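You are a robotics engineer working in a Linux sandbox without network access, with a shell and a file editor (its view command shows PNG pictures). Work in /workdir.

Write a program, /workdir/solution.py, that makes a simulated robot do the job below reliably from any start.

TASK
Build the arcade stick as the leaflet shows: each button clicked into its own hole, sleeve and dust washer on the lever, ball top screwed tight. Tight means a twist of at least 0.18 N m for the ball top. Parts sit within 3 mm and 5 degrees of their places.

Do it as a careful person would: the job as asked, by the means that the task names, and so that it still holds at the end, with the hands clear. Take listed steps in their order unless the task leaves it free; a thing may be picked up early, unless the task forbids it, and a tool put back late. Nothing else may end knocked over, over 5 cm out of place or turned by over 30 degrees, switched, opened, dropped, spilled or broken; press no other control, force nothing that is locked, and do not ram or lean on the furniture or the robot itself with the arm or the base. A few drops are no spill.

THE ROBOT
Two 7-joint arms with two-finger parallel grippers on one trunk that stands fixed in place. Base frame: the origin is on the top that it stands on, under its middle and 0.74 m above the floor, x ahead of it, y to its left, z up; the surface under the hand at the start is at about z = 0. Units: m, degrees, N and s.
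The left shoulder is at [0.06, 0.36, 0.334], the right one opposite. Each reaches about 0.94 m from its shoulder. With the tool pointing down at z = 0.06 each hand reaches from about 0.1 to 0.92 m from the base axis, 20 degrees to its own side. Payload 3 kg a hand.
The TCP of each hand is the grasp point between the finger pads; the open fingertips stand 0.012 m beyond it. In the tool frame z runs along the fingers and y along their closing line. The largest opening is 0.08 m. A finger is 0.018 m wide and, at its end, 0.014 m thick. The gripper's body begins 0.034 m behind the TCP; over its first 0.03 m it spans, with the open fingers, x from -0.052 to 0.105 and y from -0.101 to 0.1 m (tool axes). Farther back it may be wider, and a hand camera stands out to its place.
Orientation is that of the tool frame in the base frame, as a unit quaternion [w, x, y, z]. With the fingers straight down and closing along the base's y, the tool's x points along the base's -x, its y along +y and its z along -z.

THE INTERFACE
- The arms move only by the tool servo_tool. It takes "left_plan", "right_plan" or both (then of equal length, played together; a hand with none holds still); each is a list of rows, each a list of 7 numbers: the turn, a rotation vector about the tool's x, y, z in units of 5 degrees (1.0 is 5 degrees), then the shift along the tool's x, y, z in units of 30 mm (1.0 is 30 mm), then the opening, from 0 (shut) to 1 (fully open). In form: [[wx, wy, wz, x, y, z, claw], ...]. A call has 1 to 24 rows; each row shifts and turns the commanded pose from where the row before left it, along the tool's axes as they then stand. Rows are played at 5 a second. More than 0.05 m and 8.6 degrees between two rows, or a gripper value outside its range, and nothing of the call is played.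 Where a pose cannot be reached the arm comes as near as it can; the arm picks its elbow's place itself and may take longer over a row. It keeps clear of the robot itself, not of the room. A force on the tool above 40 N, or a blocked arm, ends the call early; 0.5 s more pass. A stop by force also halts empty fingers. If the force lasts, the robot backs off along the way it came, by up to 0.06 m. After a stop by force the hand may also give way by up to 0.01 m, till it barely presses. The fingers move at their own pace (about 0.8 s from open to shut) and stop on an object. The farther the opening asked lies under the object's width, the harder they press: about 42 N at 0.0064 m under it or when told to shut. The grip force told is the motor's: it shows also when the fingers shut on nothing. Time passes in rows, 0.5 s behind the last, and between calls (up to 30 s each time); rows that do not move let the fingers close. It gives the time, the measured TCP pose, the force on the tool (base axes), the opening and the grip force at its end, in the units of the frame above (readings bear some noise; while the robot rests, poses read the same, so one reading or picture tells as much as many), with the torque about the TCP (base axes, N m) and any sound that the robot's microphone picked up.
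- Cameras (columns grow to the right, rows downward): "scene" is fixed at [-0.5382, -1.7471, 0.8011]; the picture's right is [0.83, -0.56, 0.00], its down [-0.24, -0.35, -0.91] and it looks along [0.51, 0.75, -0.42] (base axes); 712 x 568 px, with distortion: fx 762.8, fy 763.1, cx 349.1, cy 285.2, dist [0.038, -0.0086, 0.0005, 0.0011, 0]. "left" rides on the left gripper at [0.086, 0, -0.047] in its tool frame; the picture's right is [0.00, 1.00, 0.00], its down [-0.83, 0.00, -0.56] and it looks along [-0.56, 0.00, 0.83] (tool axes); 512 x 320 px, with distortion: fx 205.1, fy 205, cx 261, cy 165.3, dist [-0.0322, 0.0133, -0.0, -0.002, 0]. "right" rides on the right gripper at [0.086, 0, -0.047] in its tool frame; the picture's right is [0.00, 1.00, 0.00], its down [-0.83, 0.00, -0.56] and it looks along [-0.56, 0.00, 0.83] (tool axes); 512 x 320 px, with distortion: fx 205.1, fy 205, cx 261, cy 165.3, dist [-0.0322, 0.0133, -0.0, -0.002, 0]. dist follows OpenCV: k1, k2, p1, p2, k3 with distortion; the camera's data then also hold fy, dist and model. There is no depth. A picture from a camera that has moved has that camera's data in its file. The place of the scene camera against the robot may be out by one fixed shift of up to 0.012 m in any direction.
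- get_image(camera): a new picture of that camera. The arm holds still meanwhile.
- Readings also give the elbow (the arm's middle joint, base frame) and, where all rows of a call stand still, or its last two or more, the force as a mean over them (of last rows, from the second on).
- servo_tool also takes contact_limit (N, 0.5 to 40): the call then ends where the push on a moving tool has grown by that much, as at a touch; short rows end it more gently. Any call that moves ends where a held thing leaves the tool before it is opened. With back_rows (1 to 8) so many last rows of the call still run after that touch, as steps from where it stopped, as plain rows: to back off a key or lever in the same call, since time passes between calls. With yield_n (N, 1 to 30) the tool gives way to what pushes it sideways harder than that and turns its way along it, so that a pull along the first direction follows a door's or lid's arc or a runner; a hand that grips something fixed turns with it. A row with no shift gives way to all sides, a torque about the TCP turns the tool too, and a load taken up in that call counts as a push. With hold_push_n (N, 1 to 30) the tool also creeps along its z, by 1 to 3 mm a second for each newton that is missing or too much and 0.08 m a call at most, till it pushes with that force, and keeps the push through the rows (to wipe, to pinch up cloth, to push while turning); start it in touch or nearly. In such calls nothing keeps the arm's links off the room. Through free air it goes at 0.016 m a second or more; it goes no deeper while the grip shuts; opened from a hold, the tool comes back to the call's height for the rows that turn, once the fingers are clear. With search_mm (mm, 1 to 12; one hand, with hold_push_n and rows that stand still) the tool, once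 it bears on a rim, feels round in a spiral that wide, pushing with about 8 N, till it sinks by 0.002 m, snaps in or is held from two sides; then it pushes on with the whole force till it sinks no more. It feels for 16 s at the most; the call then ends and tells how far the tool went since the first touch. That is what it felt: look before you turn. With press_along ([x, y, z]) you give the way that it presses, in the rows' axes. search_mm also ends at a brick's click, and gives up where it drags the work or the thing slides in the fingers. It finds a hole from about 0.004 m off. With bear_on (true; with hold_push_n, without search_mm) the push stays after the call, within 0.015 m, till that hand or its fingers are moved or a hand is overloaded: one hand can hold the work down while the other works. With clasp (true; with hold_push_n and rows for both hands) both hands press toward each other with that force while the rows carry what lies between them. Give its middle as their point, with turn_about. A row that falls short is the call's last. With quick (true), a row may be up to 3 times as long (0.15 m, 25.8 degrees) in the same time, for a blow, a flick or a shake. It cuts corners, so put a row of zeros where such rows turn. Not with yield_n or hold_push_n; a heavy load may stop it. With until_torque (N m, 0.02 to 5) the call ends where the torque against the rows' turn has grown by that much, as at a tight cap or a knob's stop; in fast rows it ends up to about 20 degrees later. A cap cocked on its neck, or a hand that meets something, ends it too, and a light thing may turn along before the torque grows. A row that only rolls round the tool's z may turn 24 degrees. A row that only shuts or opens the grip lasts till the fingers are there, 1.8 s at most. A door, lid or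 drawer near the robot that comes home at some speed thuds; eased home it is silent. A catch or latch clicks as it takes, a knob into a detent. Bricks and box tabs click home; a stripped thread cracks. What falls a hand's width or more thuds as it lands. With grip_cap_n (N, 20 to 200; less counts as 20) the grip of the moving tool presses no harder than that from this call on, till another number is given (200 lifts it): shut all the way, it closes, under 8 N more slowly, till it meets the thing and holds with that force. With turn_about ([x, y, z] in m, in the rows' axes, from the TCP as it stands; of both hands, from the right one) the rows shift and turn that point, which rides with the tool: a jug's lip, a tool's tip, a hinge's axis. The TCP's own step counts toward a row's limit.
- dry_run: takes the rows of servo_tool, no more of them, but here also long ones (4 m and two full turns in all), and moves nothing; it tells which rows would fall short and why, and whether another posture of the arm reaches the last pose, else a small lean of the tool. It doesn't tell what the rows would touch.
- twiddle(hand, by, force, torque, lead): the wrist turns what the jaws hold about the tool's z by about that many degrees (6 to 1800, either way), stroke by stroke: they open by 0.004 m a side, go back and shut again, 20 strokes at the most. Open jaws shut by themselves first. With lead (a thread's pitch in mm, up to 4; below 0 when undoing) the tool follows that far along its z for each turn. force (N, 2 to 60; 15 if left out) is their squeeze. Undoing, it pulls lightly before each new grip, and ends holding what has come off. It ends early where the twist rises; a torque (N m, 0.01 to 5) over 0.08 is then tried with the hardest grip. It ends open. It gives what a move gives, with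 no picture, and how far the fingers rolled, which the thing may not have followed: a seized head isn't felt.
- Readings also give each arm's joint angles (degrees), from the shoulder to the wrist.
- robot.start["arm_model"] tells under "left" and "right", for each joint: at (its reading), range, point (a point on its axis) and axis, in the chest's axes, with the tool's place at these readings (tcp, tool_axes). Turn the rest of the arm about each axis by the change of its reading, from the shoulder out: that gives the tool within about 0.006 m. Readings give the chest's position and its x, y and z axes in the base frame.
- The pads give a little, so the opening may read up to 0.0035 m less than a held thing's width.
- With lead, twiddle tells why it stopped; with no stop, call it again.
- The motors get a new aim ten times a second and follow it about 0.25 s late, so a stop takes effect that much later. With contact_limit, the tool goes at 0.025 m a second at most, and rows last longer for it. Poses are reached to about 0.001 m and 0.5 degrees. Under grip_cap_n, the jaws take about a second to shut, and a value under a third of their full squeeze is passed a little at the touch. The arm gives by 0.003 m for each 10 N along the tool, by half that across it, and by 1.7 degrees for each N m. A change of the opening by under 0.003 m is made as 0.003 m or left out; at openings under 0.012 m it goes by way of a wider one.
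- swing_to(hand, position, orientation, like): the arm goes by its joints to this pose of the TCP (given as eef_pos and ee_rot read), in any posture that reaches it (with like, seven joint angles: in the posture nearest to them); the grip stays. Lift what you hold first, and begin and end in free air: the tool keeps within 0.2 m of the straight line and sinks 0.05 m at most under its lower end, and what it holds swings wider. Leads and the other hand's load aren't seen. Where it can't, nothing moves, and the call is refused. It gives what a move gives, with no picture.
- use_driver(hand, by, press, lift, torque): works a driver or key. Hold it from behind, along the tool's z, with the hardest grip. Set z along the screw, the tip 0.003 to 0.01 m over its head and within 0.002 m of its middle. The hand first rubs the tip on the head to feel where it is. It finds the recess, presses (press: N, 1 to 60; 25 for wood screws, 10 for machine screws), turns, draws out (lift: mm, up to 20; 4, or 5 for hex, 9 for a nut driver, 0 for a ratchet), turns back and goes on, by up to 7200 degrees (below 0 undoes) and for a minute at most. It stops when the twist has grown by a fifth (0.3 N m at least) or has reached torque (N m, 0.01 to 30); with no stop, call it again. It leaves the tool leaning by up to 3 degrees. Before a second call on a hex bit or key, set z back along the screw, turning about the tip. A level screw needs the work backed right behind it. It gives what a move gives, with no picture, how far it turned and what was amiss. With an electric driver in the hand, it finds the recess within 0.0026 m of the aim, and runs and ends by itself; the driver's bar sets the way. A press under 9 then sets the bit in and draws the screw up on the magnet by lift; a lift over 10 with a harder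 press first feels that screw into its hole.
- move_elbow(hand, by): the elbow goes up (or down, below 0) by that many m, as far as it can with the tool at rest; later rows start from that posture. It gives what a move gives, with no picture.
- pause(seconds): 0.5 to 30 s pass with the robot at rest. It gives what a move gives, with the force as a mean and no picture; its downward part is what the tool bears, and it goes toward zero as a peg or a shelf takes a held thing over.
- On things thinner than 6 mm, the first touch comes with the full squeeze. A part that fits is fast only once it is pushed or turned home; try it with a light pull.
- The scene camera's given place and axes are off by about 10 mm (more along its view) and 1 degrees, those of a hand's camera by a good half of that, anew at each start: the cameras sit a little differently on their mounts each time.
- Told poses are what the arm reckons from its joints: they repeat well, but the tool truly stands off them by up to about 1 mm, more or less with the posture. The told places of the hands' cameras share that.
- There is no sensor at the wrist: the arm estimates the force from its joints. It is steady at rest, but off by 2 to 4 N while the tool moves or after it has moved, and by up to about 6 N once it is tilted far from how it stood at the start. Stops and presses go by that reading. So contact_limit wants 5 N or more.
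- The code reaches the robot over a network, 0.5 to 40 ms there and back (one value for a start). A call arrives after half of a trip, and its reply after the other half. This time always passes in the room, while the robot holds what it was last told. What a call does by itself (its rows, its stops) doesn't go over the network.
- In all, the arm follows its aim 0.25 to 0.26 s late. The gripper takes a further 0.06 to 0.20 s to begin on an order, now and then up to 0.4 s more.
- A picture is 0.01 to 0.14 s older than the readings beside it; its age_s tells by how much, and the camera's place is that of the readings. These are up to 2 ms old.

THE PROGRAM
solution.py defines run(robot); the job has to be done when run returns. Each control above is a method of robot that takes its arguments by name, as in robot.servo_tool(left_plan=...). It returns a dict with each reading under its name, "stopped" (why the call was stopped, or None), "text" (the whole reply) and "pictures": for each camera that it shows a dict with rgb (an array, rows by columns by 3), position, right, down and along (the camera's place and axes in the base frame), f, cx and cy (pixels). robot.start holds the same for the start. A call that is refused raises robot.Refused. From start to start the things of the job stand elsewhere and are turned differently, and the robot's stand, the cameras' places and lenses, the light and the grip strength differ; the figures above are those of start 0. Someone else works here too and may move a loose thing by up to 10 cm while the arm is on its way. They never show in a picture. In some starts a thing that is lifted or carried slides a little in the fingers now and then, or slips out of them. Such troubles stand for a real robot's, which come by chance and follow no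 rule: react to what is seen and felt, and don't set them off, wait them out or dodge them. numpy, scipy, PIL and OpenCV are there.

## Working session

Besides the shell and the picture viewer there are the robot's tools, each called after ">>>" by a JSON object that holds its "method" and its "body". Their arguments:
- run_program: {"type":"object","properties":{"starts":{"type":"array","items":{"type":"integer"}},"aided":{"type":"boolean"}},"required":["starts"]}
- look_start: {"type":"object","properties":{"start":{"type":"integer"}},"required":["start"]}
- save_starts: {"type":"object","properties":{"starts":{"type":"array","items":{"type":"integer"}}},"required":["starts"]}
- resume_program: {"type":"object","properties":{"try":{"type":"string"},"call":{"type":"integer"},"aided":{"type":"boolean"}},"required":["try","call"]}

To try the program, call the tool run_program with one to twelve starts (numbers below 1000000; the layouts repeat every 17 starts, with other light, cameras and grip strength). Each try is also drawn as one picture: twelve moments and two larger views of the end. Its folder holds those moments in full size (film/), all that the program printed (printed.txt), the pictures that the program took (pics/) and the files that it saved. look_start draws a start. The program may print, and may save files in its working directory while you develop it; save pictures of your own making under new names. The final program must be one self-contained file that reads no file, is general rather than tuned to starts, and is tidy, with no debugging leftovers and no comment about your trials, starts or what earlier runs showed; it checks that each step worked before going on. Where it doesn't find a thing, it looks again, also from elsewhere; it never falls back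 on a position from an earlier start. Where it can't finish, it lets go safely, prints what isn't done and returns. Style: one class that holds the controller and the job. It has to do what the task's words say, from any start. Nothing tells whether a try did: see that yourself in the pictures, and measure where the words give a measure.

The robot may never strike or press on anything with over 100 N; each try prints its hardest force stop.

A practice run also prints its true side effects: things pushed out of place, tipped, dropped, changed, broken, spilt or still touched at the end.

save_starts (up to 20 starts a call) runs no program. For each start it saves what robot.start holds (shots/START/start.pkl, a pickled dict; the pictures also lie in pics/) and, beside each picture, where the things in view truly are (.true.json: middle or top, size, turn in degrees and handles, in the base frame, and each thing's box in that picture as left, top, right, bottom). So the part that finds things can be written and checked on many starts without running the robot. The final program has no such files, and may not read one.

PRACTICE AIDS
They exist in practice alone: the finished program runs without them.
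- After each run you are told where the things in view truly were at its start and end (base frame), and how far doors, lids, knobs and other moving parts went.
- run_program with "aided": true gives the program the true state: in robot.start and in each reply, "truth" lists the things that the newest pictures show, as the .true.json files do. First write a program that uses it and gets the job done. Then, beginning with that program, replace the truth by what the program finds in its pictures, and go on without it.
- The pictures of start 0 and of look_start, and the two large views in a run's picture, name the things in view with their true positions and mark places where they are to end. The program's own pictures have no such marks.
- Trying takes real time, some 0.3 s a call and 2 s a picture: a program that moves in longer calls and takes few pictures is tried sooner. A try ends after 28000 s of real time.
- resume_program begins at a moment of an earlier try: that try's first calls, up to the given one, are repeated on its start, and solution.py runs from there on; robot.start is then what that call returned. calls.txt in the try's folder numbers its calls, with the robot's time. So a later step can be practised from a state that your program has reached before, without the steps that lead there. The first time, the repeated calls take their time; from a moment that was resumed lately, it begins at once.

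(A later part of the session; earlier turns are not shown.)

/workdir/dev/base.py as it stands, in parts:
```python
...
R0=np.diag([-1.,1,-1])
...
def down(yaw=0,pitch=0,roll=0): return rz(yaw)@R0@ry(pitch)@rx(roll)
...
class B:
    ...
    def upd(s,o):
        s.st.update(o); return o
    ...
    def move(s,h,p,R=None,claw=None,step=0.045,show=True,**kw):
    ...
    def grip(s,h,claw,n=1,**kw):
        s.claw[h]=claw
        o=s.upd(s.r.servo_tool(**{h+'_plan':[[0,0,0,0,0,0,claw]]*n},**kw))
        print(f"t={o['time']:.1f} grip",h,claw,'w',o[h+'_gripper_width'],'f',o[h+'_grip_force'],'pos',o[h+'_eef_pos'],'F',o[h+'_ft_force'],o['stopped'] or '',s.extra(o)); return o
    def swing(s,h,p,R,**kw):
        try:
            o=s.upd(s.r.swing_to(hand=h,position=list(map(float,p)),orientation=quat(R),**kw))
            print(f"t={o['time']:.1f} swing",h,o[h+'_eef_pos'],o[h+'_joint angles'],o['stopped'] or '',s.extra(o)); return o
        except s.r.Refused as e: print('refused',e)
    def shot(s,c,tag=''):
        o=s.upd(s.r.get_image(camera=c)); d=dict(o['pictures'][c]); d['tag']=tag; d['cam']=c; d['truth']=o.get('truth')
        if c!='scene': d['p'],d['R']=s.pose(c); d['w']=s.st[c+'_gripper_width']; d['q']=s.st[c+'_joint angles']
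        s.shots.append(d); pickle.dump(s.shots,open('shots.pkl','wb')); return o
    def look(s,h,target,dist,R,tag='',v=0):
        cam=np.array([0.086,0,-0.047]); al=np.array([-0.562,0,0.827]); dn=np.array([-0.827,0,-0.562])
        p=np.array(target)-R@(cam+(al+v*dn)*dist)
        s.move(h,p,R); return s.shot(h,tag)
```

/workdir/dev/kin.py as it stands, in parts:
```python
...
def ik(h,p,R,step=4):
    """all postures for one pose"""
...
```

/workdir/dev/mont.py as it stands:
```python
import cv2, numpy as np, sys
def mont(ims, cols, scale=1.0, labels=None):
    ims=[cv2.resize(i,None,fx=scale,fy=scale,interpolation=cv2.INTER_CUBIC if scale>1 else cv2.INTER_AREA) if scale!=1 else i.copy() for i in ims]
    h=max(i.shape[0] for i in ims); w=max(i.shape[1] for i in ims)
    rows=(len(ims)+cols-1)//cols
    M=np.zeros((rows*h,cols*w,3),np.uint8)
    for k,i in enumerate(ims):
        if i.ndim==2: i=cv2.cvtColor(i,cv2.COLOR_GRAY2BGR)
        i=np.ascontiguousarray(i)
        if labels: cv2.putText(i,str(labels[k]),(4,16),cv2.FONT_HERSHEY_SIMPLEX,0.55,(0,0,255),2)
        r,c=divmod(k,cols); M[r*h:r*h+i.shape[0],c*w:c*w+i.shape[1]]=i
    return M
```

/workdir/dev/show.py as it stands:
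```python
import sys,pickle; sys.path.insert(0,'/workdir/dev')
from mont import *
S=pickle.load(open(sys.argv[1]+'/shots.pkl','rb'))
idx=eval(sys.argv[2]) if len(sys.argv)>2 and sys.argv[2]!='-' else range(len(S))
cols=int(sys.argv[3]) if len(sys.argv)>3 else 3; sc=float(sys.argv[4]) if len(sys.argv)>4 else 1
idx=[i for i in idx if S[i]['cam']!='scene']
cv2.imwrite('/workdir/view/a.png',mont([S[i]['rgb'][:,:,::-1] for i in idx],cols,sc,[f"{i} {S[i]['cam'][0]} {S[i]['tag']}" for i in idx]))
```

View /workdir/view/a.png

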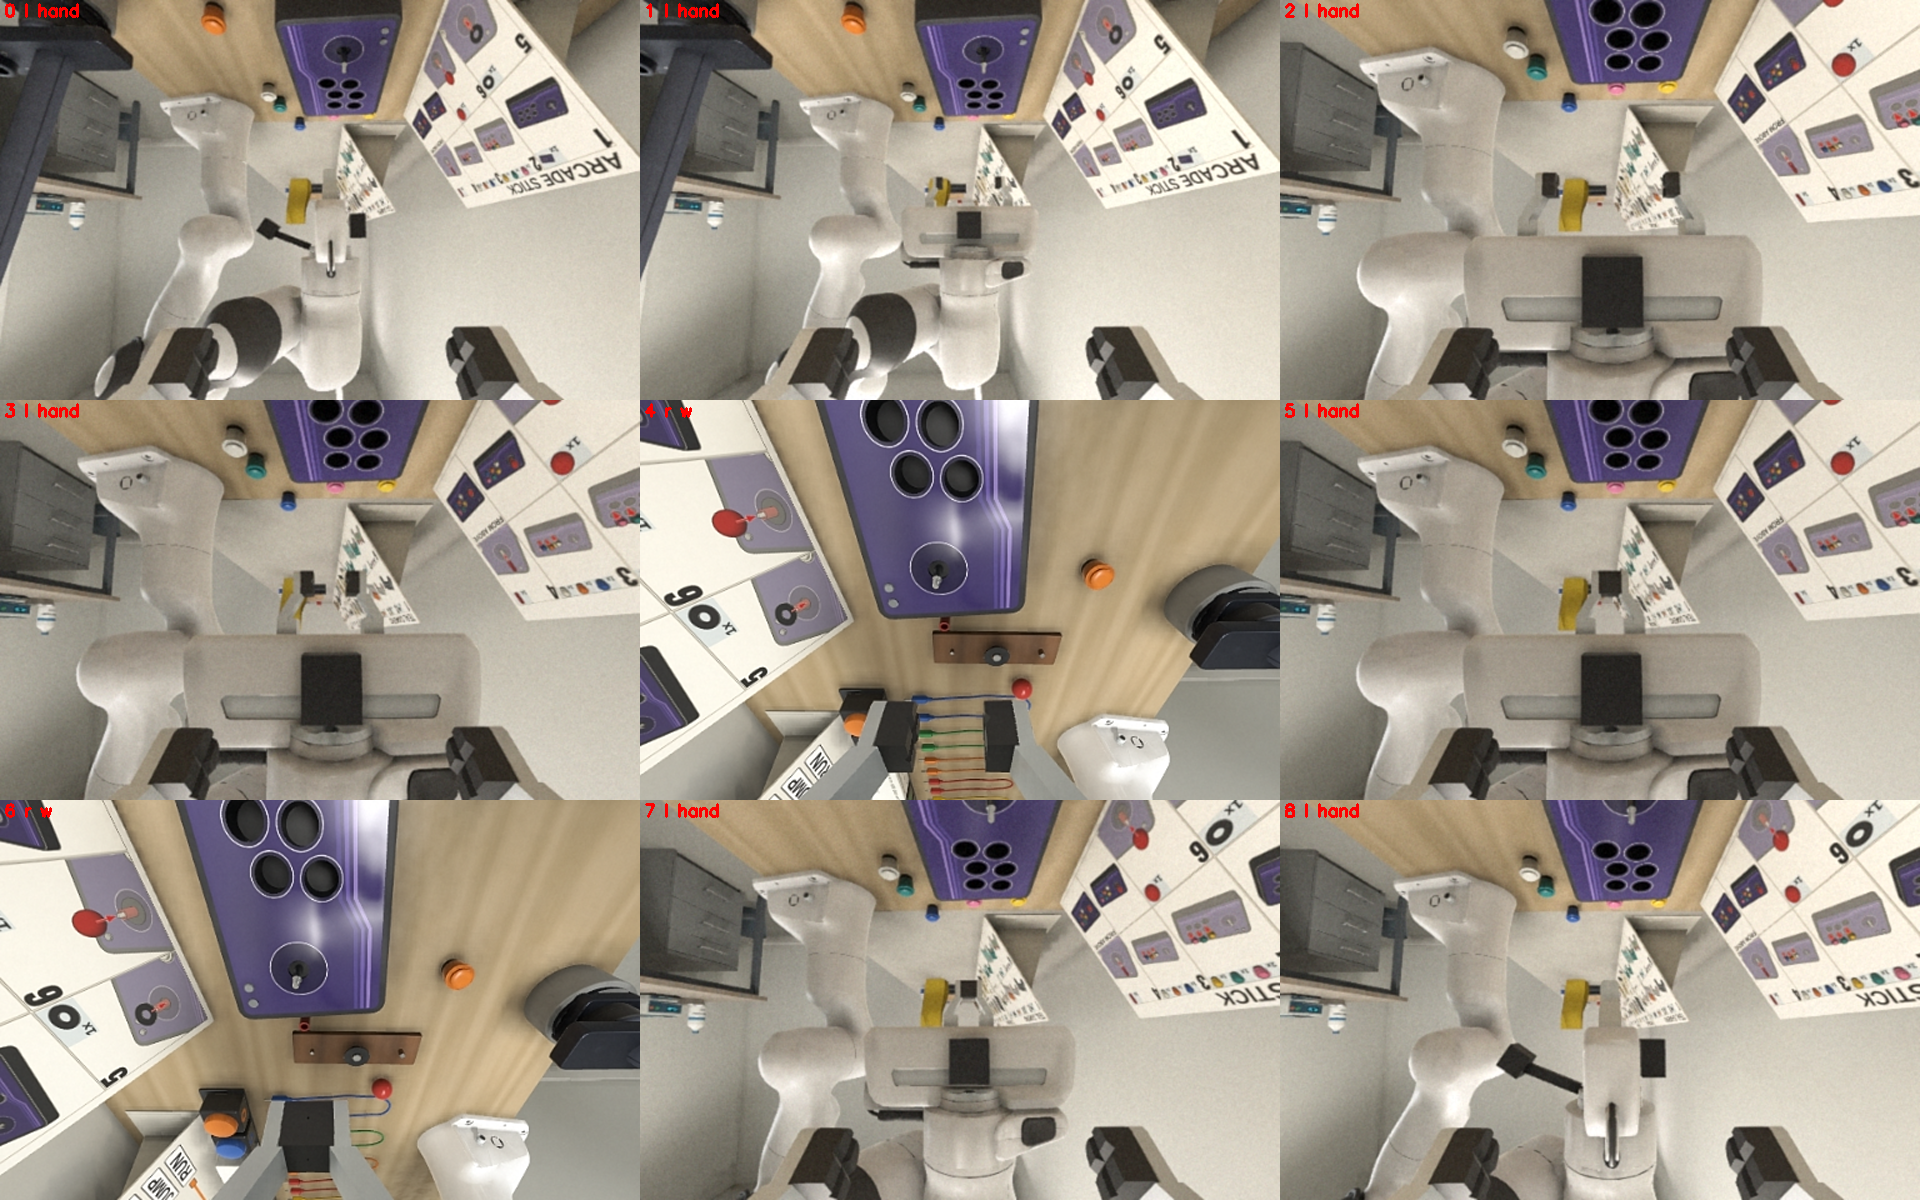

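```bash
cd /workdir
cat > dev/cam.py <<'E'
import numpy as np, cv2
from scipy.spatial.transform import Rotation as Rot
class View:
    def __init__(s,d,x=None):
        s.d=d; s.rgb=d['rgb']; s.K=np.array([[d['f'],0,d['cx']],[0,d['fy'],d['cy']],[0,0,1]]); s.D=np.array(d['dist'],float)
        s.R0=np.array([d['right'],d['down'],d['along']]).T; s.p0=np.array(d['position']); s.set(np.zeros(6) if x is None else x)
    def set(s,x):
        s.R=s.R0@Rot.from_rotvec(x[3:6]).as_matrix(); s.p=s.p0+s.R0@x[:3]; return s
    def proj(s,P):
        c=(np.asarray(P)-s.p)@s.R; x=c[...,0]/c[...,2]; y=c[...,1]/c[...,2]; r=x*x+y*y; k1,k2,p1,p2,k3=s.D
        g=1+r*(k1+r*(k2+r*k3))
        return np.stack([s.K[0,0]*(x*g+2*p1*x*y+p2*(r+2*x*x))+s.K[0,2],s.K[1,1]*(y*g+p1*(r+2*y*y)+2*p2*x*y)+s.K[1,2]],-1)
    def ray(s,uv):
        n=cv2.undistortPoints(np.array(uv,float).reshape(-1,1,2),s.K,s.D)[:,0]; v=np.c_[n,np.ones(len(n))]@s.R.T
        return v/np.linalg.norm(v,axis=1)[:,None]
    def plane(s,uv,z):
        v=s.ray(uv); return s.p+v*((z-s.p[2])/v[:,2])[:,None]
    def samp(s,uv,img=None):
        uv=np.asarray(uv,np.float32); return cv2.remap(s.rgb if img is None else img,uv[...,0],uv[...,1],cv2.INTER_CUBIC)
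def tri(obs):
    A=np.zeros((3,3));b=np.zeros(3)
    for v,uv in obs:
        d=v.ray(uv)[0];M=np.eye(3)-np.outer(d,d);A+=M;b+=M@v.p
    return np.linalg.solve(A,b)
def rz(a): return Rot.from_euler('z',a,degrees=True).as_matrix()
E
python3 -c "
import sys; sys.path.insert(0,'dev')
from cam import *; from mont import *; import pickle
S=pickle.load(open('runs/004_start2/shots.pkl','rb'))
u,v=np.meshgrid(np.arange(-150,150,1/3),-np.arange(-100,100,1/3))
P=np.stack([u,v,0*u+48],-1)/1e3@rz(-87).T+[.35,-.147,0]
cv2.imwrite('view/a.png',mont([View(S[i]).samp(View(S[i]).proj(P))[:,:,::-1] for i in (1,2)],2))
"

```

```text
(no output)
```

View /workdir/view/a.png

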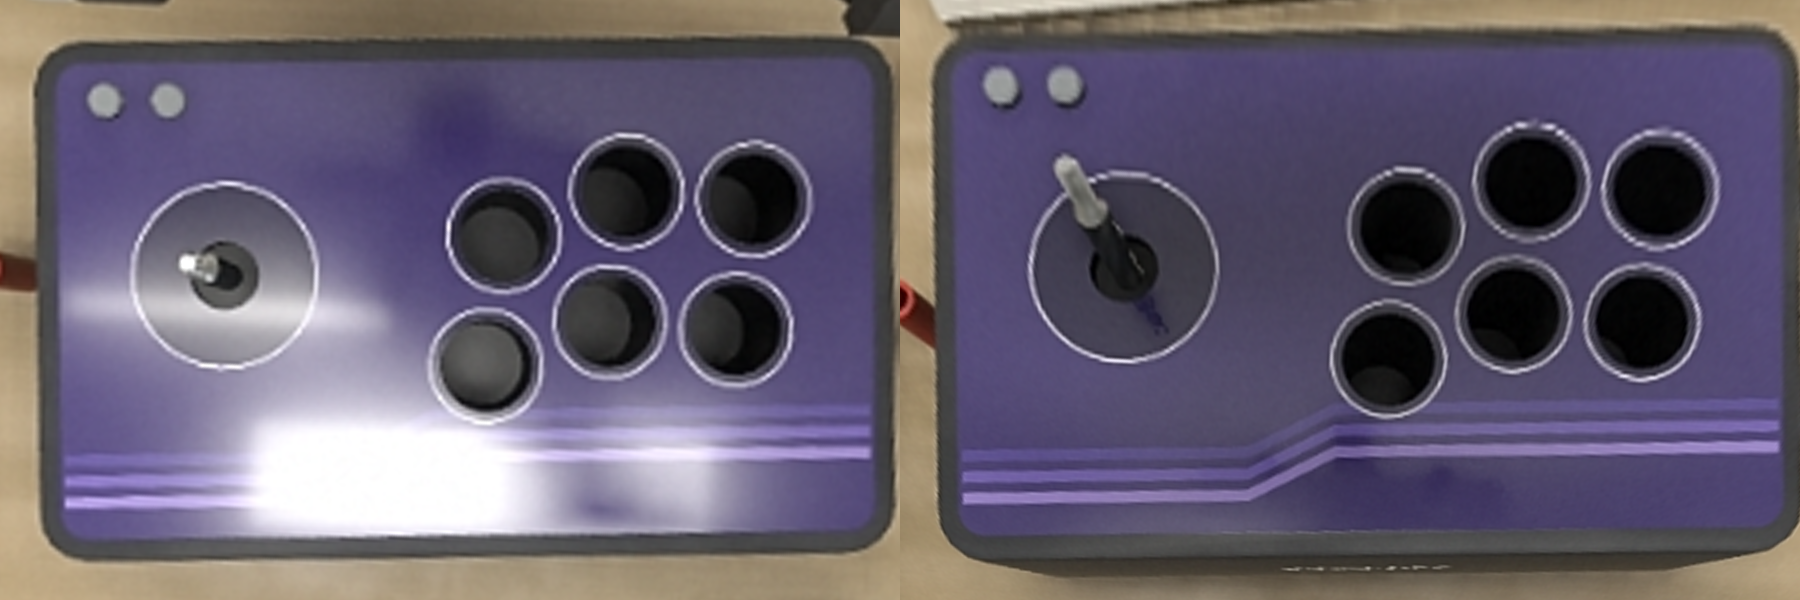

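```bash
cd /workdir && cat > dev/ba0.py <<'E'
import sys; sys.path.insert(0,'dev')
from cam import *; from mont import *; import pickle
from scipy.optimize import least_squares
np.set_printoptions(suppress=True,precision=2,linewidth=200)
S=pickle.load(open('runs/004_start2/shots.pkl','rb'))[:12]+pickle.load(open('runs/005_start2/shots.pkl','rb'))
G0=np.array([[-75,8,30.5],[18,21,18.5],[59,36,18.5],[101,34,18.5],[12,-22,18.5],[53,-7,18.5],[95,-9,18.5]])/1e3
A=np.linspace(0,2*np.pi,48,endpoint=False); U=np.c_[np.cos(A),np.sin(A)]
def world(c,q): return np.concatenate([q,0*q[...,:1]],-1)@rz(c[3]).T+c[:3]
def ridge(v,c,G,w):
    q=(G[:,None,:2]+G[:,None,2:]*U).reshape(-1,2); t=np.tile(U@[[0,1],[-1,0]],(7,1))
    a=v.proj(world(c,q)); b=v.proj(world(c,q+t*1e-4))-a; n=b@[[0,-1],[1,0]]; n/=np.linalg.norm(n,axis=1)[:,None]
    g=v.rgb.astype(np.float32).mean(2); g=cv2.GaussianBlur(g,(0,0),0.6)-cv2.GaussianBlur(g,(0,0),1.2)
    s=np.arange(-w,w+.01,.1); pr=v.samp(a[:,None]+n[:,None]*s[:,None],g); k=pr.argmax(1)
    ok=(k>0)&(k<len(s)-1)&(pr.max(1)>4)&(a>4).all(1)&(a<[508,316]).all(1)
    return np.repeat(range(7),48)[ok],(a+n*s[k][:,None])[ok]
def res(v,c,G,i,uv):
    P=v.plane(uv,c[2]); q=((P-c[:3])@rz(c[3]))[:,:2]-G[i,:2]; r=np.linalg.norm(q,axis=1); u=q/r[:,None]
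    a=v.proj(world(c,G[i,:2]+u*G[i,2:])); b=v.proj(world(c,G[i,:2]+u*G[i,2:]+1e-4*u@[[0,1],[-1,0]]))-a; n=b@[[0,-1],[1,0]]; n/=np.linalg.norm(n,axis=1)[:,None]
    return ((uv-a)*n).sum(1)
c0=np.array([.35,-.147,.048,-87]); obs=[]; ims=[]
for k,d in enumerate(S):
    v=View(d); g=v.rgb.astype(np.float32).mean(2); g=np.clip(cv2.GaussianBlur(g,(0,0),1)-cv2.GaussianBlur(g,(0,0),3),-10,15)
    q=(G0[:,None,:2]+G0[:,None,2:]*U).reshape(-1,2); sh=np.stack(np.meshgrid(*[np.arange(-14,15,.7)/1e3]*2),-1).reshape(-1,1,2)
    sc=v.samp(v.proj(world(c0,q+sh)),g).mean(1); j=sc.argmax()
    x=np.zeros(6); x[:3]=-v.R0.T@rz(c0[3])@np.r_[sh[j,0],0]; x0=x.copy()
    for w in (4,2.5,1.5,1.5):
        i,uv=ridge(v.set(x),c0,G0,w)
        if len(i)<100: break
        x=least_squares(lambda x:np.r_[res(v.set(x),c0,G0,i,uv),(x-x0)*30],x,loss='cauchy',f_scale=.5,x_scale=1e-3).x
    else:
        r=res(v.set(x),c0,G0,i,uv); print(k,d['cam'],sc[j].round(1),len(i),np.median(abs(r)).round(2))
        if np.median(abs(r))<.3 and k not in(15,17,18,20): obs.append((k,v,i,uv))
def unpack(x):
    G=x[13:34].reshape(7,3); return {'right':x[:6],'left':x[6:12]},np.array([.35,-.147,x[12],-87]),G,x[34:].reshape(-1,6)
def f(x,show=False):
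    X,c,G,E=unpack(x); out=[]
    for (k,v,i,uv),e in zip(obs,E):
        r=res(v.set(X[v.d['cam']]+e),c,G,i,uv); out.append(r/np.sqrt(np.sqrt(1+(r/.3)**2)))
        if show: print(k,np.median(abs(r)).round(2),e[:3]*1e3,np.degrees(e[3:]))
    return np.concatenate(out+[(E/[3e-4,3e-4,3e-4,1e-3,1e-3,1e-3]).ravel()*.5])
x=least_squares(f,np.r_[np.zeros(12),.048,G0.ravel(),np.zeros(6*len(obs))],x_scale=1e-3,max_nfev=15).x
f(x,True); X,c,G,E=unpack(x)
for h in X: print(h,X[h][:3]*1e3,np.degrees(X[h][3:]))
print(c[2]*1e3);print(G*1e3)
pickle.dump((X,c,G,{o[0]:e for o,e in zip(obs,E)}),open('dev/cal2.pkl','wb'))
E
time python3 dev/ba0.py
```

```text
0 right 14.9 333 0.1
1 right 15.7 336 0.2
2 right 13.6 335 0.2
3 right 5.2 321 0.29
4 right 13.6 334 0.2
5 right 14.5 336 0.2
6 right 8.4 297 0.2
7 right 5.7 296 0.2
8 right 5.8 257 0.11
9 left 12.8 305 0.2
11 left 3.6 117 0.54
12 left 12.9 334 0.2
13 left 13.2 328 0.1
14 left 12.7 253 0.1
15 left 12.4 252 0.1
16 right 10.2 211 0.1
17 left 12.4 251 0.1
18 right 10.2 211 0.11
19 left 13.9 298 0.1
20 left 14.0 296 0.1
0 0.09 [-0.01 -0.03 -0.11] [ 0.01 -0.01  0.02]
1 0.08 [-0.09 -0.09  0.27] [ 0.02 -0.01  0.02]
2 0.07 [-0.02 -0.09  0.1 ] [ 0.01  0.   -0.02]
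3 0.05 [-0.05  0.11  0.21] [-0.   -0.01  0.  ]
4 0.07 [0.01 0.12 0.12] [-0.01 -0.01  0.04]
5 0.09 [-0.05  0.09 -0.43] [-0.03  0.01 -0.01]
6 0.05 [-0.04  0.23 -0.09] [ 0.   -0.   -0.03]
7 0.07 [ 0.14 -0.04 -0.06] [-0.03  0.03 -0.02]
8 0.06 [ 0.   -0.21  0.09] [ 0.02 -0.02 -0.02]
9 0.07 [-0.11 -0.04  0.03] [ 0.03 -0.02 -0.02]
12 0.11 [0.06 0.02 0.05] [ 0.   -0.    0.01]
13 0.1 [0.07 0.06 0.06] [-0.02  0.02  0.01]
14 0.08 [-0.11 -0.2  -0.11] [ 0.04 -0.01 -0.02]
16 0.08 [ 0.1  -0.1  -0.09] [0.01 0.01 0.01]
19 0.09 [ 0.1   0.16 -0.02] [-0.06  0.01  0.02]
right [7.22 0.13 2.87] [ 0.25 -0.36  0.43]
left [-1.69 -6.46 11.16] [-0.21 -0.18  0.39]
52.530010729725745
[[-78.23   7.42  29.65]
 [ 11.75  19.6   18.1 ]
 [ 51.73  33.62  18.09]
 [ 92.72  30.65  18.09]
 [  5.77 -22.42  18.1 ]
 [ 45.76  -8.38  18.09]
 [ 86.74 -11.35  18.08]]
real	0m8.162s
user	0m10.272s
sys	0m0.272s
```

```bash
cd /workdir
cat > dev/e3.py <<'E'
def best(h,p,R,ref):
    Q=ik(h,np.array(p,float),R,1); return Q[np.linalg.norm(Q-ref,axis=1).argmin()]
def run(robot):
    np.set_printoptions(suppress=True,linewidth=200)
    b=B(robot); t0=time.time()
    def sw(h,p,R,ref): return b.swing(h,p,R,like=list(map(float,best(h,p,R,ref))))
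    C=np.array([.3496,-.1468,0]); at=lambda u,v,z: C+rz(-87)@np.array([u,v,z])/1e3
    b.move('left',[0.4,0.1,0.36],down(0)); b.move('left',[0.4,0.3,0.3],down(0))
    b.move('right',[0.4,-0.336,0.33],down(0)); b.move('right',[0.435,-0.336,0.1],down(0),0.6)
    b.move('right',[0.435,-0.336,0.06],down(0)); b.shot('right','pre')
    b.move('right',[0.435,-0.336,0.034],down(0)); b.shot('right','at')
    b.grip('right',0); b.shot('right','shut')
    b.move('right',[0.435,-0.336,0.15],down(0)); b.move('right',[0.35,-0.2,0.2],down(90)); b.shot('right','held')
    Rl=down(-90,-56)
    b.look('left',[0.35,-0.2,0.185],0.2,Rl,'btn')
    b.look('left',[0.35,-0.2,0.185],0.155,Rl,'btn')
    b.move('left',[0.35,0.1,0.25],Rl)
    b.move('right',at(12,20,110),down(0)); b.move('right',at(12,20,92),down(0)); b.shot('right','over')
    o=b.move('right',at(12,20,62),down(0),contact_limit=8); b.shot('right','in')
    b.grip('right',0.55); b.move('right',at(12,20,100),down(0)); print([t for t in b.shot('right','rel')['truth'] if 'yellow' in t['name']])
    b.grip('right',0); b.move('right',at(12,20,85),down(0))
    b.move('right',at(12,20,55),down(0),contact_limit=6)
    o=b.move('right',at(12,20,55),down(0),contact_limit=30,step=0.002); print(o['text'])
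    b.move('right',at(12,20,110),down(0)); print([t for t in b.shot('right','pressed')['truth'] if 'yellow' in t['name']])
    b.move('right',at(50,-50,110),down(0)); b.move('right',at(50,-50,68),down(0))
    for k in range(8):
        o=b.upd(robot.servo_tool(right_plan=[[0,0,0,0,0,1/30,0]])); print(o['right_eef_pos'],o['right_ft_force'])
    b.move('right',at(50,-50,130),down(0)); b.move('right',at(-78,8,130),down(0));b.move('right',at(-78,8,103),down(0))
    for k in range(6):
        o=b.upd(robot.servo_tool(right_plan=[[0,0,0,0,0,1/30,0]])); print(o['right_eef_pos'],o['right_ft_force'])
    b.move('right',at(-78,8,150),down(0),1); b.move('right',[0.38,-0.3,0.3],down(0))
    b.look('left',at(-78,8,70),0.13,down(-90,-50),'lever')
    b.look('left',at(-78,8,70),0.09,down(-90,-50),'lever')
    b.move('left',[0.3,0.05,0.2],down(-70,0))
    b.move('left',[0.234,0.168,0.2],down(-45,0))
    print('real',time.time()-t0)
E
cat dev/base.py dev/kin.py dev/e3.py > solution.py
```

```text
(no output)
```

>>> {"method": "run_program", "body": {"starts": [2], "aided": true}}

```text
start 2: the program ran to its end; ended at 59 s after 59 calls; force stops 2, the hardest at 40 N; side effects: none; picture: runs/006_start2/film.png
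truly, at the start (base frame, m): arcade stick case middle [0.35, -0.147, 0.044], turned -87.0 degrees; shaft sleeve middle [0.354, 0.024, 0.015], turned -176.0 degrees; dust washer middle [0.281, 0.086, 0.023], turned 89.0 degrees; orange arcade button middle [0.167, -0.045, 0.017], turned -52.0 degrees; pink arcade button middle [0.344, -0.341, 0.017], turned -83.0 degrees; white arcade button middle [0.2, -0.241, 0.017], turned 173.0 degrees; teal arcade button middle [0.215, -0.295, 0.017], turned 77.0 degrees; blue arcade button middle [0.25, -0.409, 0.017], turned -58.0 degrees; yellow arcade button middle [0.435, -0.336, 0.017], turned 170.0 degrees; ball top middle [0.234, 0.168, 0.017], turned 137.0 degrees; arcade stick leaflet middle [0.606, -0.164, 0.133], turned -83.0 degrees; gamepad leaflet middle [0.469, -0.66, 0.133], turned -90.0 degrees; peg block middle [0.281, 0.086, 0.014], turned -91.0 degrees; blue plug middle [0.414, 0.209, 0.006], turned 90.0 degrees; blue plug middle [0.414, 0.264, 0.006], turned 90.0 degrees; blue lead middle [0.294, 0.236, 0.003]
truly, at the end (base frame, m): arcade stick case middle [0.35, -0.147, 0.044], turned -87.0 degrees; shaft sleeve middle [0.354, 0.024, 0.015], turned -176.0 degrees; dust washer middle [0.281, 0.086, 0.023], turned 89.0 degrees; pink arcade button middle [0.344, -0.341, 0.017], turned -83.0 degrees; white arcade button middle [0.2, -0.241, 0.017], turned 173.0 degrees; teal arcade button middle [0.215, -0.295, 0.017], turned 77.0 degrees; blue arcade button middle [0.25, -0.409, 0.017], turned -58.0 degrees; yellow arcade button middle [0.37, -0.157, 0.045], turned 169.0 degrees; ball top middle [0.234, 0.168, 0.017], turned 137.0 degrees; peg block middle [0.281, 0.086, 0.014], turned -91.0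 degrees; blue lead middle [0.294, 0.236, 0.003]; blue plug middle [0.414, 0.209, 0.006], turned 90.0 degrees; green lead middle [0.294, 0.348, 0.003]; blue plug middle [0.414, 0.264, 0.006], turned 90.0 degrees; green plug middle [0.414, 0.321, 0.006], turned 90.0 degrees; arcade stick leaflet middle [0.606, -0.164, 0.133], turned -83.0 degrees
name': 'yellow arcade button', 'centre': [0.37, -0.157, 0.045], 'size': [0.034, 0.034, 0.033], 'yaw': 169.0, 'tilt': 0, 'foot_top_z': [0.028, 0.061]}]
t=33.0 right -> [ 0.3023 -0.1993  0.11  ] err mm [0.4 0.  1.2] deg [ 0.   -0.34  0.11] F [0.5, 1.9, -0.1] w 0.0  {'stops so far': '2, the hardest at 40 N'}
t=34.8 right -> [ 0.3023 -0.1993  0.068 ] err mm [-1.2 -0.4 -0.5] deg [-0.46  0.23  0.23] F [1.9, 0.2, -1.0] w 0.0  {'stops so far': '2, the hardest at 40 N'}
[0.3012, -0.1997, 0.0668] [1.4, 0.5, -1.1]
[0.3013, -0.1997, 0.0655] [1.6, 0.7, -0.9]
[0.3012, -0.1996, 0.0647] [1.6, 0.3, -1.0]
[0.3012, -0.1995, 0.0645] [0.3, 0.0, 2.0]
[0.3012, -0.1995, 0.0645] [0.4, 0.0, 3.0]
[0.3012, -0.1996, 0.0645] [-0.7, 0.0, 6.6]
[0.3012, -0.1996, 0.0644] [-1.6, -0.1, 10.4]
[0.3012, -0.1996, 0.0644] [-2.6, -0.1, 14.3]
t=41.4 right -> [ 0.3023 -0.1993  0.13  ] err mm [ 0.7 -0.1 -4.4] deg [-0.34  0.11  0.11] F [0.1, -0.2, -2.2] w 0.0  {'stops so far': '2, the hardest at 40 N'}
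t=42.7 right -> [ 0.3535 -0.0685  0.13  ] err mm [-0.1  0.5  0.6] deg [-0.11  0.11  0.  ] F [0.7, 0.9, -2.0] w 0.0  {'stops so far': '2, the hardest at 40 N'}
t=43.5 right -> [ 0.3535 -0.0685  0.103 ] err mm [ 0.2 -0.4 -0.5] deg [0.11 0.11 0.  ] F [0.7, 0.1, -0.1] w 0.0  {'stops so far': '2, the hardest at 40 N'}
[0.3538, -0.0685, 0.1019] [0.5, 0.2, 0.1]
[0.354, -0.0685, 0.1007] [0.6, -0.1, 0.2]
[0.354, -0.0685, 0.0997] [0.9, -0.2, 0.8]
[0.3541, -0.0685, 0.0997] [-0.2, -0.5, 4.2]
[0.3541, -0.0685, 0.0997] [-1.2, -1.0, 7.5]
[0.3541, -0.0685, 0.0997] [-1.9, -1.4, 10.5]
t=49.2 right -> [ 0.3535 -0.0685  0.15  ] err mm [-0.6 -0.5 -3. ] deg [ 0.34 -0.11 -0.34] F [1.9, 0.2, -0.9] w 0.08  {'stops so far': '2, the hardest at 40 N'}
t=51.1 right -> [ 0.38 -0.3   0.3 ] err mm [0.2 0.7 0.4] deg [ 0.23 -0.11 -0.23] F [0.9, 1.4, -1.0] w 0.08  {'stops so far': '2, the hardest at 40 N'}
t=52.6 left -> [ 0.3535 -0.0305  0.1188] err mm [-0.6  0.1  0.2] deg [-0.3   0.   -0.18] F [0.5, 0.4, -0.1] w 0.08  {'stops so far': '2, the hardest at 40 N'}
t=54.3 left -> [ 0.3535 -0.0702  0.1148] err mm [ 0.6  1.1 -0.5] deg [0.21 0.21 0.26] F [-0.9, -0.4, 0.4] w 0.08  {'stops so far': '2, the hardest at 40 N'}
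t=57.3 left -> [0.3  0.05 0.2 ] err mm [-0.5  0.1 -0.1] deg [-0.04 -0.25 -0.05] F [-0.3, -0.6, -0.1] w 0.08  {'stops so far': '2, the hardest at 40 N'}
t=59.0 left -> [0.234 0.168 0.2  ] err mm [ 0.1 -1.   0.9] deg [ 0.02 -0.26 -0.03] F [0.2, 0.5, 0.7] w 0.08  {'stops so far': '2, the hardest at 40 N'}
real 85.78640508651733
```

```bash
cd /workdir && grep -v -E '^(left|right|chest|time)' runs/006_start2/printed.txt | sed -n 6,32p | cut -c1-420; python3 dev/show.py runs/006_start2 '[1,2,3,5,6,7,9,10,11]' 3 1.25
```

```text
t=7.4 right -> [ 0.435 -0.336  0.034] err mm [ 0.3  0.1 -0.8] deg [-0.11 -0.23  0.  ] F [0.1, 0.6, 0.3] w 0.048  
t=8.4 grip right 0 w 0.0317 f 37.2 pos [0.4352, -0.3358, 0.0335] F [0.0, 0.6, 0.7]  
t=9.5 right -> [ 0.435 -0.336  0.15 ] err mm [ 0.  -0.1  0.4] deg [ 0.   -0.11  0.  ] F [0.9, 1.2, -2.1] w 0.0316  
t=12.4 right -> [ 0.35 -0.2   0.2 ] err mm [ 0.5 -0.2 -0.1] deg [-0.16  0.   -0.16] F [0.4, -1.1, -1.3] w 0.0316  
t=16.3 left -> [ 0.35   -0.0871  0.2293] err mm [-0.7 -0.3  1.1] deg [0.22 0.11 0.03] F [0.1, -1.4, 0.2] w 0.08  
t=17.0 left -> [ 0.35   -0.1321  0.2295] err mm [-0.3 -0.5  0.6] deg [-0.28 -0.03  0.11] F [-0.1, -0.2, 0.1] w 0.08  
t=19.5 left -> [0.35 0.1  0.25] err mm [ 2.2 -0.1 -1.5] deg [ 0.19 -0.22 -0.07] F [1.2, -0.8, 0.3] w 0.08  
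t=22.5 right -> [ 0.3702 -0.1577  0.11  ] err mm [-1.3  0.8 -0.4] deg [0.23 0.46 0.46] F [0.0, 0.3, -0.6] w 0.0316  
t=23.2 right -> [ 0.3702 -0.1577  0.092 ] err mm [ 0.5 -0.4 -0.3] deg [-0.11 -0.23  0.11] F [0.5, 1.6, -0.5] w 0.0316  
t=25.0 right -> [ 0.3702 -0.1577  0.062 ] err mm [0.3 0.3 2.3] deg [ 0.    0.   -0.34] F [1.6, 2.1, 4.9] w 0.0316  
t=26.3 grip right 0.55 w 0.0435 f 0.1 pos [0.3704, -0.1574, 0.0644] F [0.2, 1.3, -0.6]  
t=27.0 right -> [ 0.3702 -0.1577  0.1   ] err mm [-0.9 -0.8 -2.4] deg [0.23 0.11 0.23] F [1.1, 1.0, -0.2] w 0.0436  
[{'name': 'yellow arcade button', 'centre': [0.37, -0.157, 0.046], 'size': [0.034, 0.034, 0.033], 'yaw': 169.0, 'tilt': 0, 'foot_top_z': [0.029, 0.062]}]
t=28.3 grip right 0 w 0.0 f 28.2 pos [0.3697, -0.1581, 0.098] F [1.2, 0.2, -0.7]  
t=29.1 right -> [ 0.3702 -0.1577  0.085 ] err mm [-0.5  0.4  0.1] deg [0.11 0.   0.11] F [0.3, 0.9, 0.1] w 0.0  
t=30.4 right -> [ 0.3702 -0.1577  0.055 ] err mm [ 0.2 -0.2 19.1] deg [0.11 0.   0.23] F [0.2, 1.1, -0.5] w 0.0 stopped in row 1 (right hand): the force on the tool passed its limit at 40 N (the readings are from after the stop); the commanded pose is now the measured one {'heard': 'snap', 'stops so far': '1, the hardest at 40 N', 'stopped in row 1 (right hand)': 'the force on the tool passed its limit at 40 N (the r
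t=31.2 right -> [ 0.3702 -0.1577  0.055 ] err mm [-0.1 -0.2 18.6] deg [0.11 0.   0.34] F [0.3, 0.2, -1.7] w 0.0 stopped in row 1 (right hand): the force on the tool passed its limit at 40 N (the readings are from after the stop); the commanded pose is now the measured one {'stops so far': '2, the hardest at 40 N', 'stopped in row 1 (right hand)': 'the force on the tool passed its limit at 40 N (the readings are from 
stops so far: 2, the hardest at 40 N
stopped in row 1 (right hand): the force on the tool passed its limit at 40 N (the readings are from after the stop); the commanded pose is now the measured one
t=32.0 right -> [ 0.3702 -0.1577  0.11  ] err mm [ 0.5 -0.5 -1.1] deg [ 0.34  0.11 -0.34] F [2.0, 1.8, -2.4] w 0.0  {'stops so far': '2, the hardest at 40 N'}
[{'name': 'yellow arcade button', 'centre': [0.37, -0.157, 0.045], 'size': [0.034, 0.034, 0.033], 'yaw': 169.0, 'tilt': 0, 'foot_top_z': [0.028, 0.061]}]
t=33.0 right -> [ 0.3023 -0.1993  0.11  ] err mm [0.4 0.  1.2] deg [ 0.   -0.34  0.11] F [0.5, 1.9, -0.1] w 0.0  {'stops so far': '2, the hardest at 40 N'}
t=34.8 right -> [ 0.3023 -0.1993  0.068 ] err mm [-1.2 -0.4 -0.5] deg [-0.46  0.23  0.23] F [1.9, 0.2, -1.0] w 0.0  {'stops so far': '2, the hardest at 40 N'}
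[0.3012, -0.1997, 0.0668] [1.4, 0.5, -1.1]
[0.3013, -0.1997, 0.0655] [1.6, 0.7, -0.9]
[0.3012, -0.1996, 0.0647] [1.6, 0.3, -1.0]
[0.3012, -0.1995, 0.0645] [0.3, 0.0, 2.0]
```

View /workdir/view/a.png

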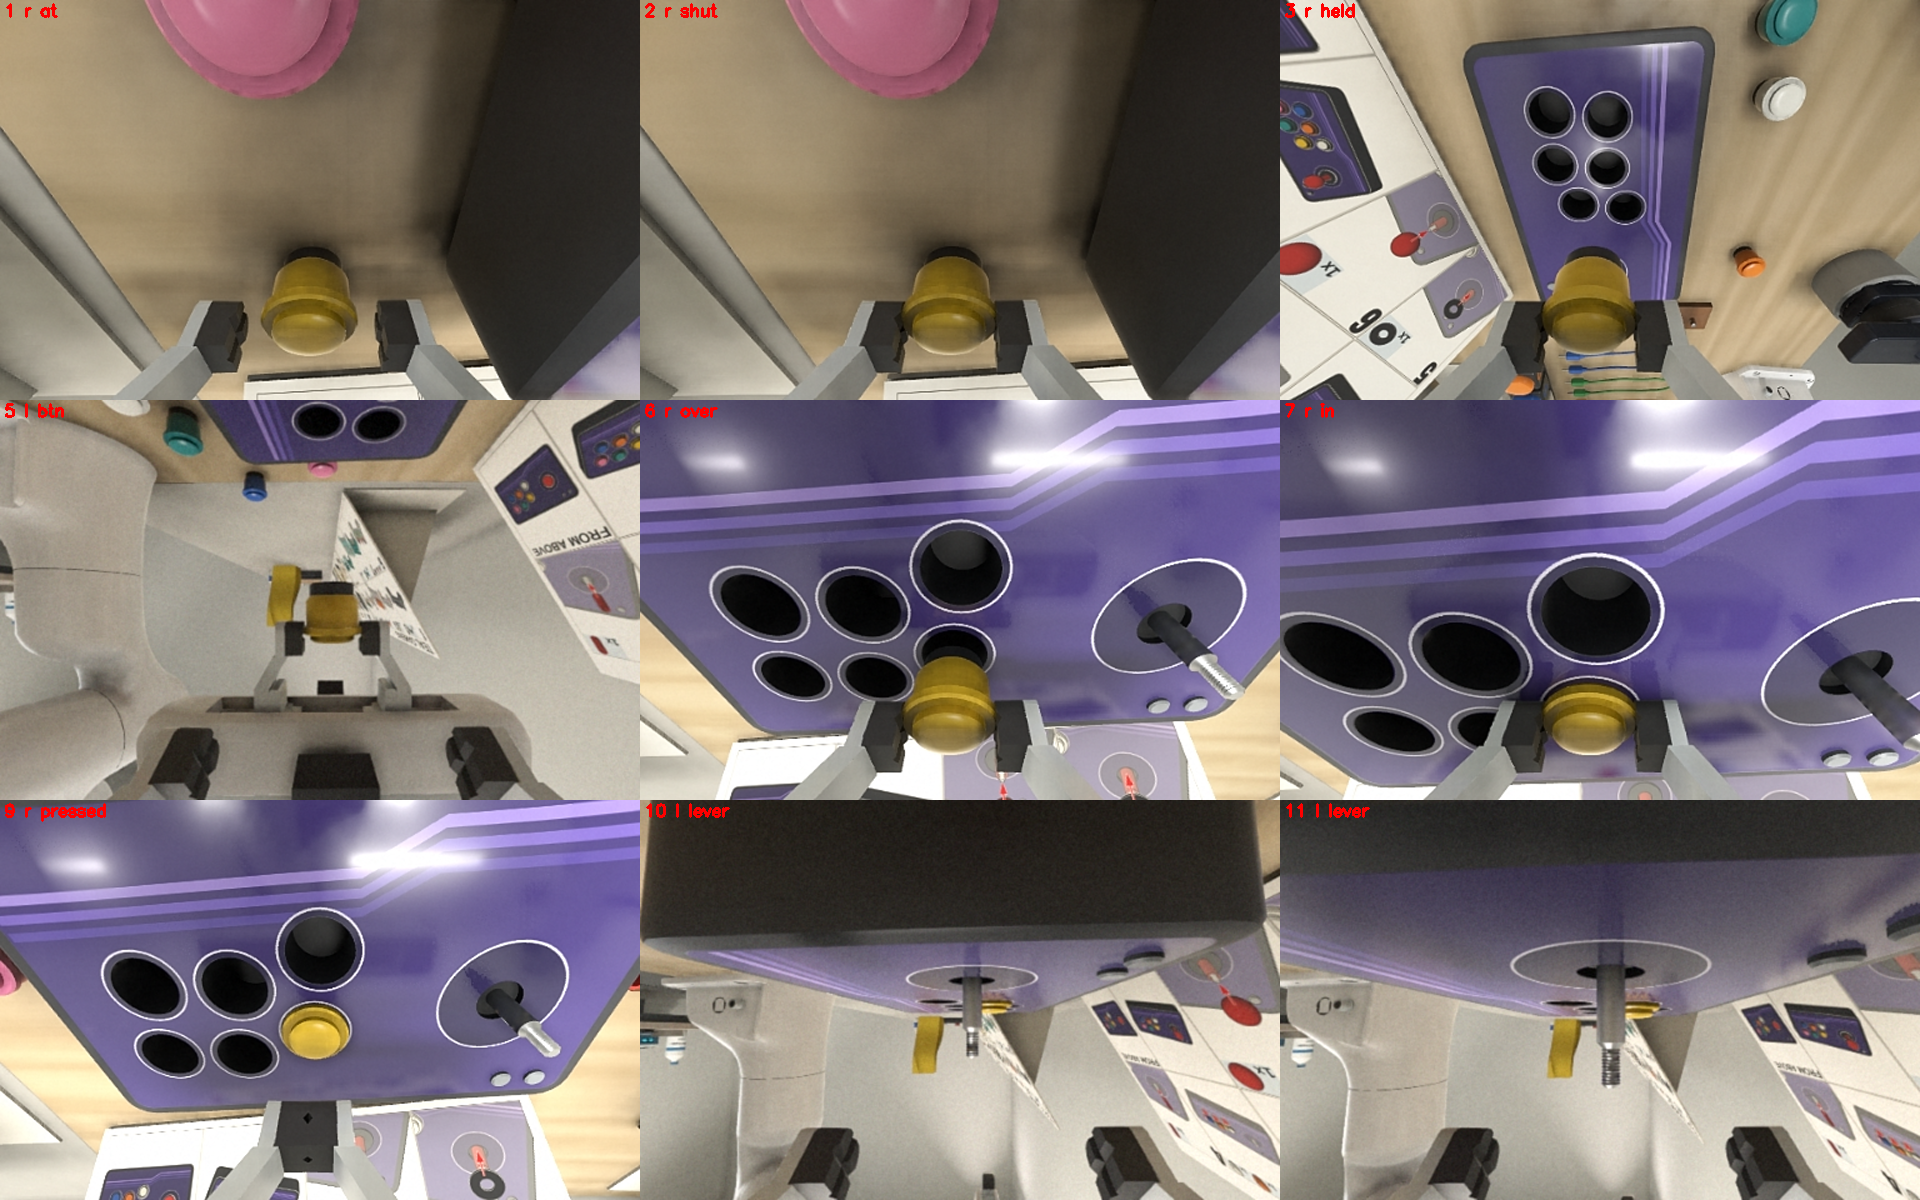

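```bash
cd /workdir && cat > dev/prof.py <<'E'
import sys; sys.path.insert(0,'/workdir/dev')
from cam import *; from mont import *; import pickle
X=pickle.load(open('/workdir/dev/cal2.pkl','rb'))[0]
def side(v,c,xr,zr,k=12,step=5):
    d=np.array(c)-v.p; d[2]=0; d/=np.linalg.norm(d); e=np.array([d[1],-d[0],0])
    a,z=np.meshgrid(np.arange(xr[0],xr[1],1/k),np.arange(zr[1],zr[0],-1/k))
    im=v.samp(v.proj(np.array(c)+(a[...,None]*e+z[...,None]*[0,0,1])/1e3))[:,:,::-1].copy()
    for x in range(xr[0],xr[1],step):
        for zz in range(zr[0],zr[1],step): cv2.circle(im,(int((x-xr[0])*k),int((zr[1]-zz)*k)),1,(0,255,0),-1)
        cv2.putText(im,str(x),(int((x-xr[0])*k)-5,12),0,.4,(255,255,0))
    for zz in range(zr[0],zr[1],step): cv2.putText(im,str(zz),(0,int((zr[1]-zz)*k)+4),0,.4,(255,255,0))
    return im
def V(d): return View(d,X[d['cam']])
E
python3 -c "
import sys; sys.path.insert(0,'dev')
from prof import *
S=pickle.load(open('runs/006_start2/shots.pkl','rb'))
S5=pickle.load(open('runs/005_start2/shots.pkl','rb'))
a=side(V(S[5]),[.3505,-.2002,.1999-.0335],(-45,45),(-5,70),10)
b=side(V(S[11]),[.3535,-.0685,0],(-15,15),(45,95),15)
c=side(V(S5[8]),[.3305,-.1,.2505],(-80,130),(-20,230),3,10)
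cv2.imwrite('view/a.png',np.hstack([a,b,c]))
"
```

```text
(no output)
```

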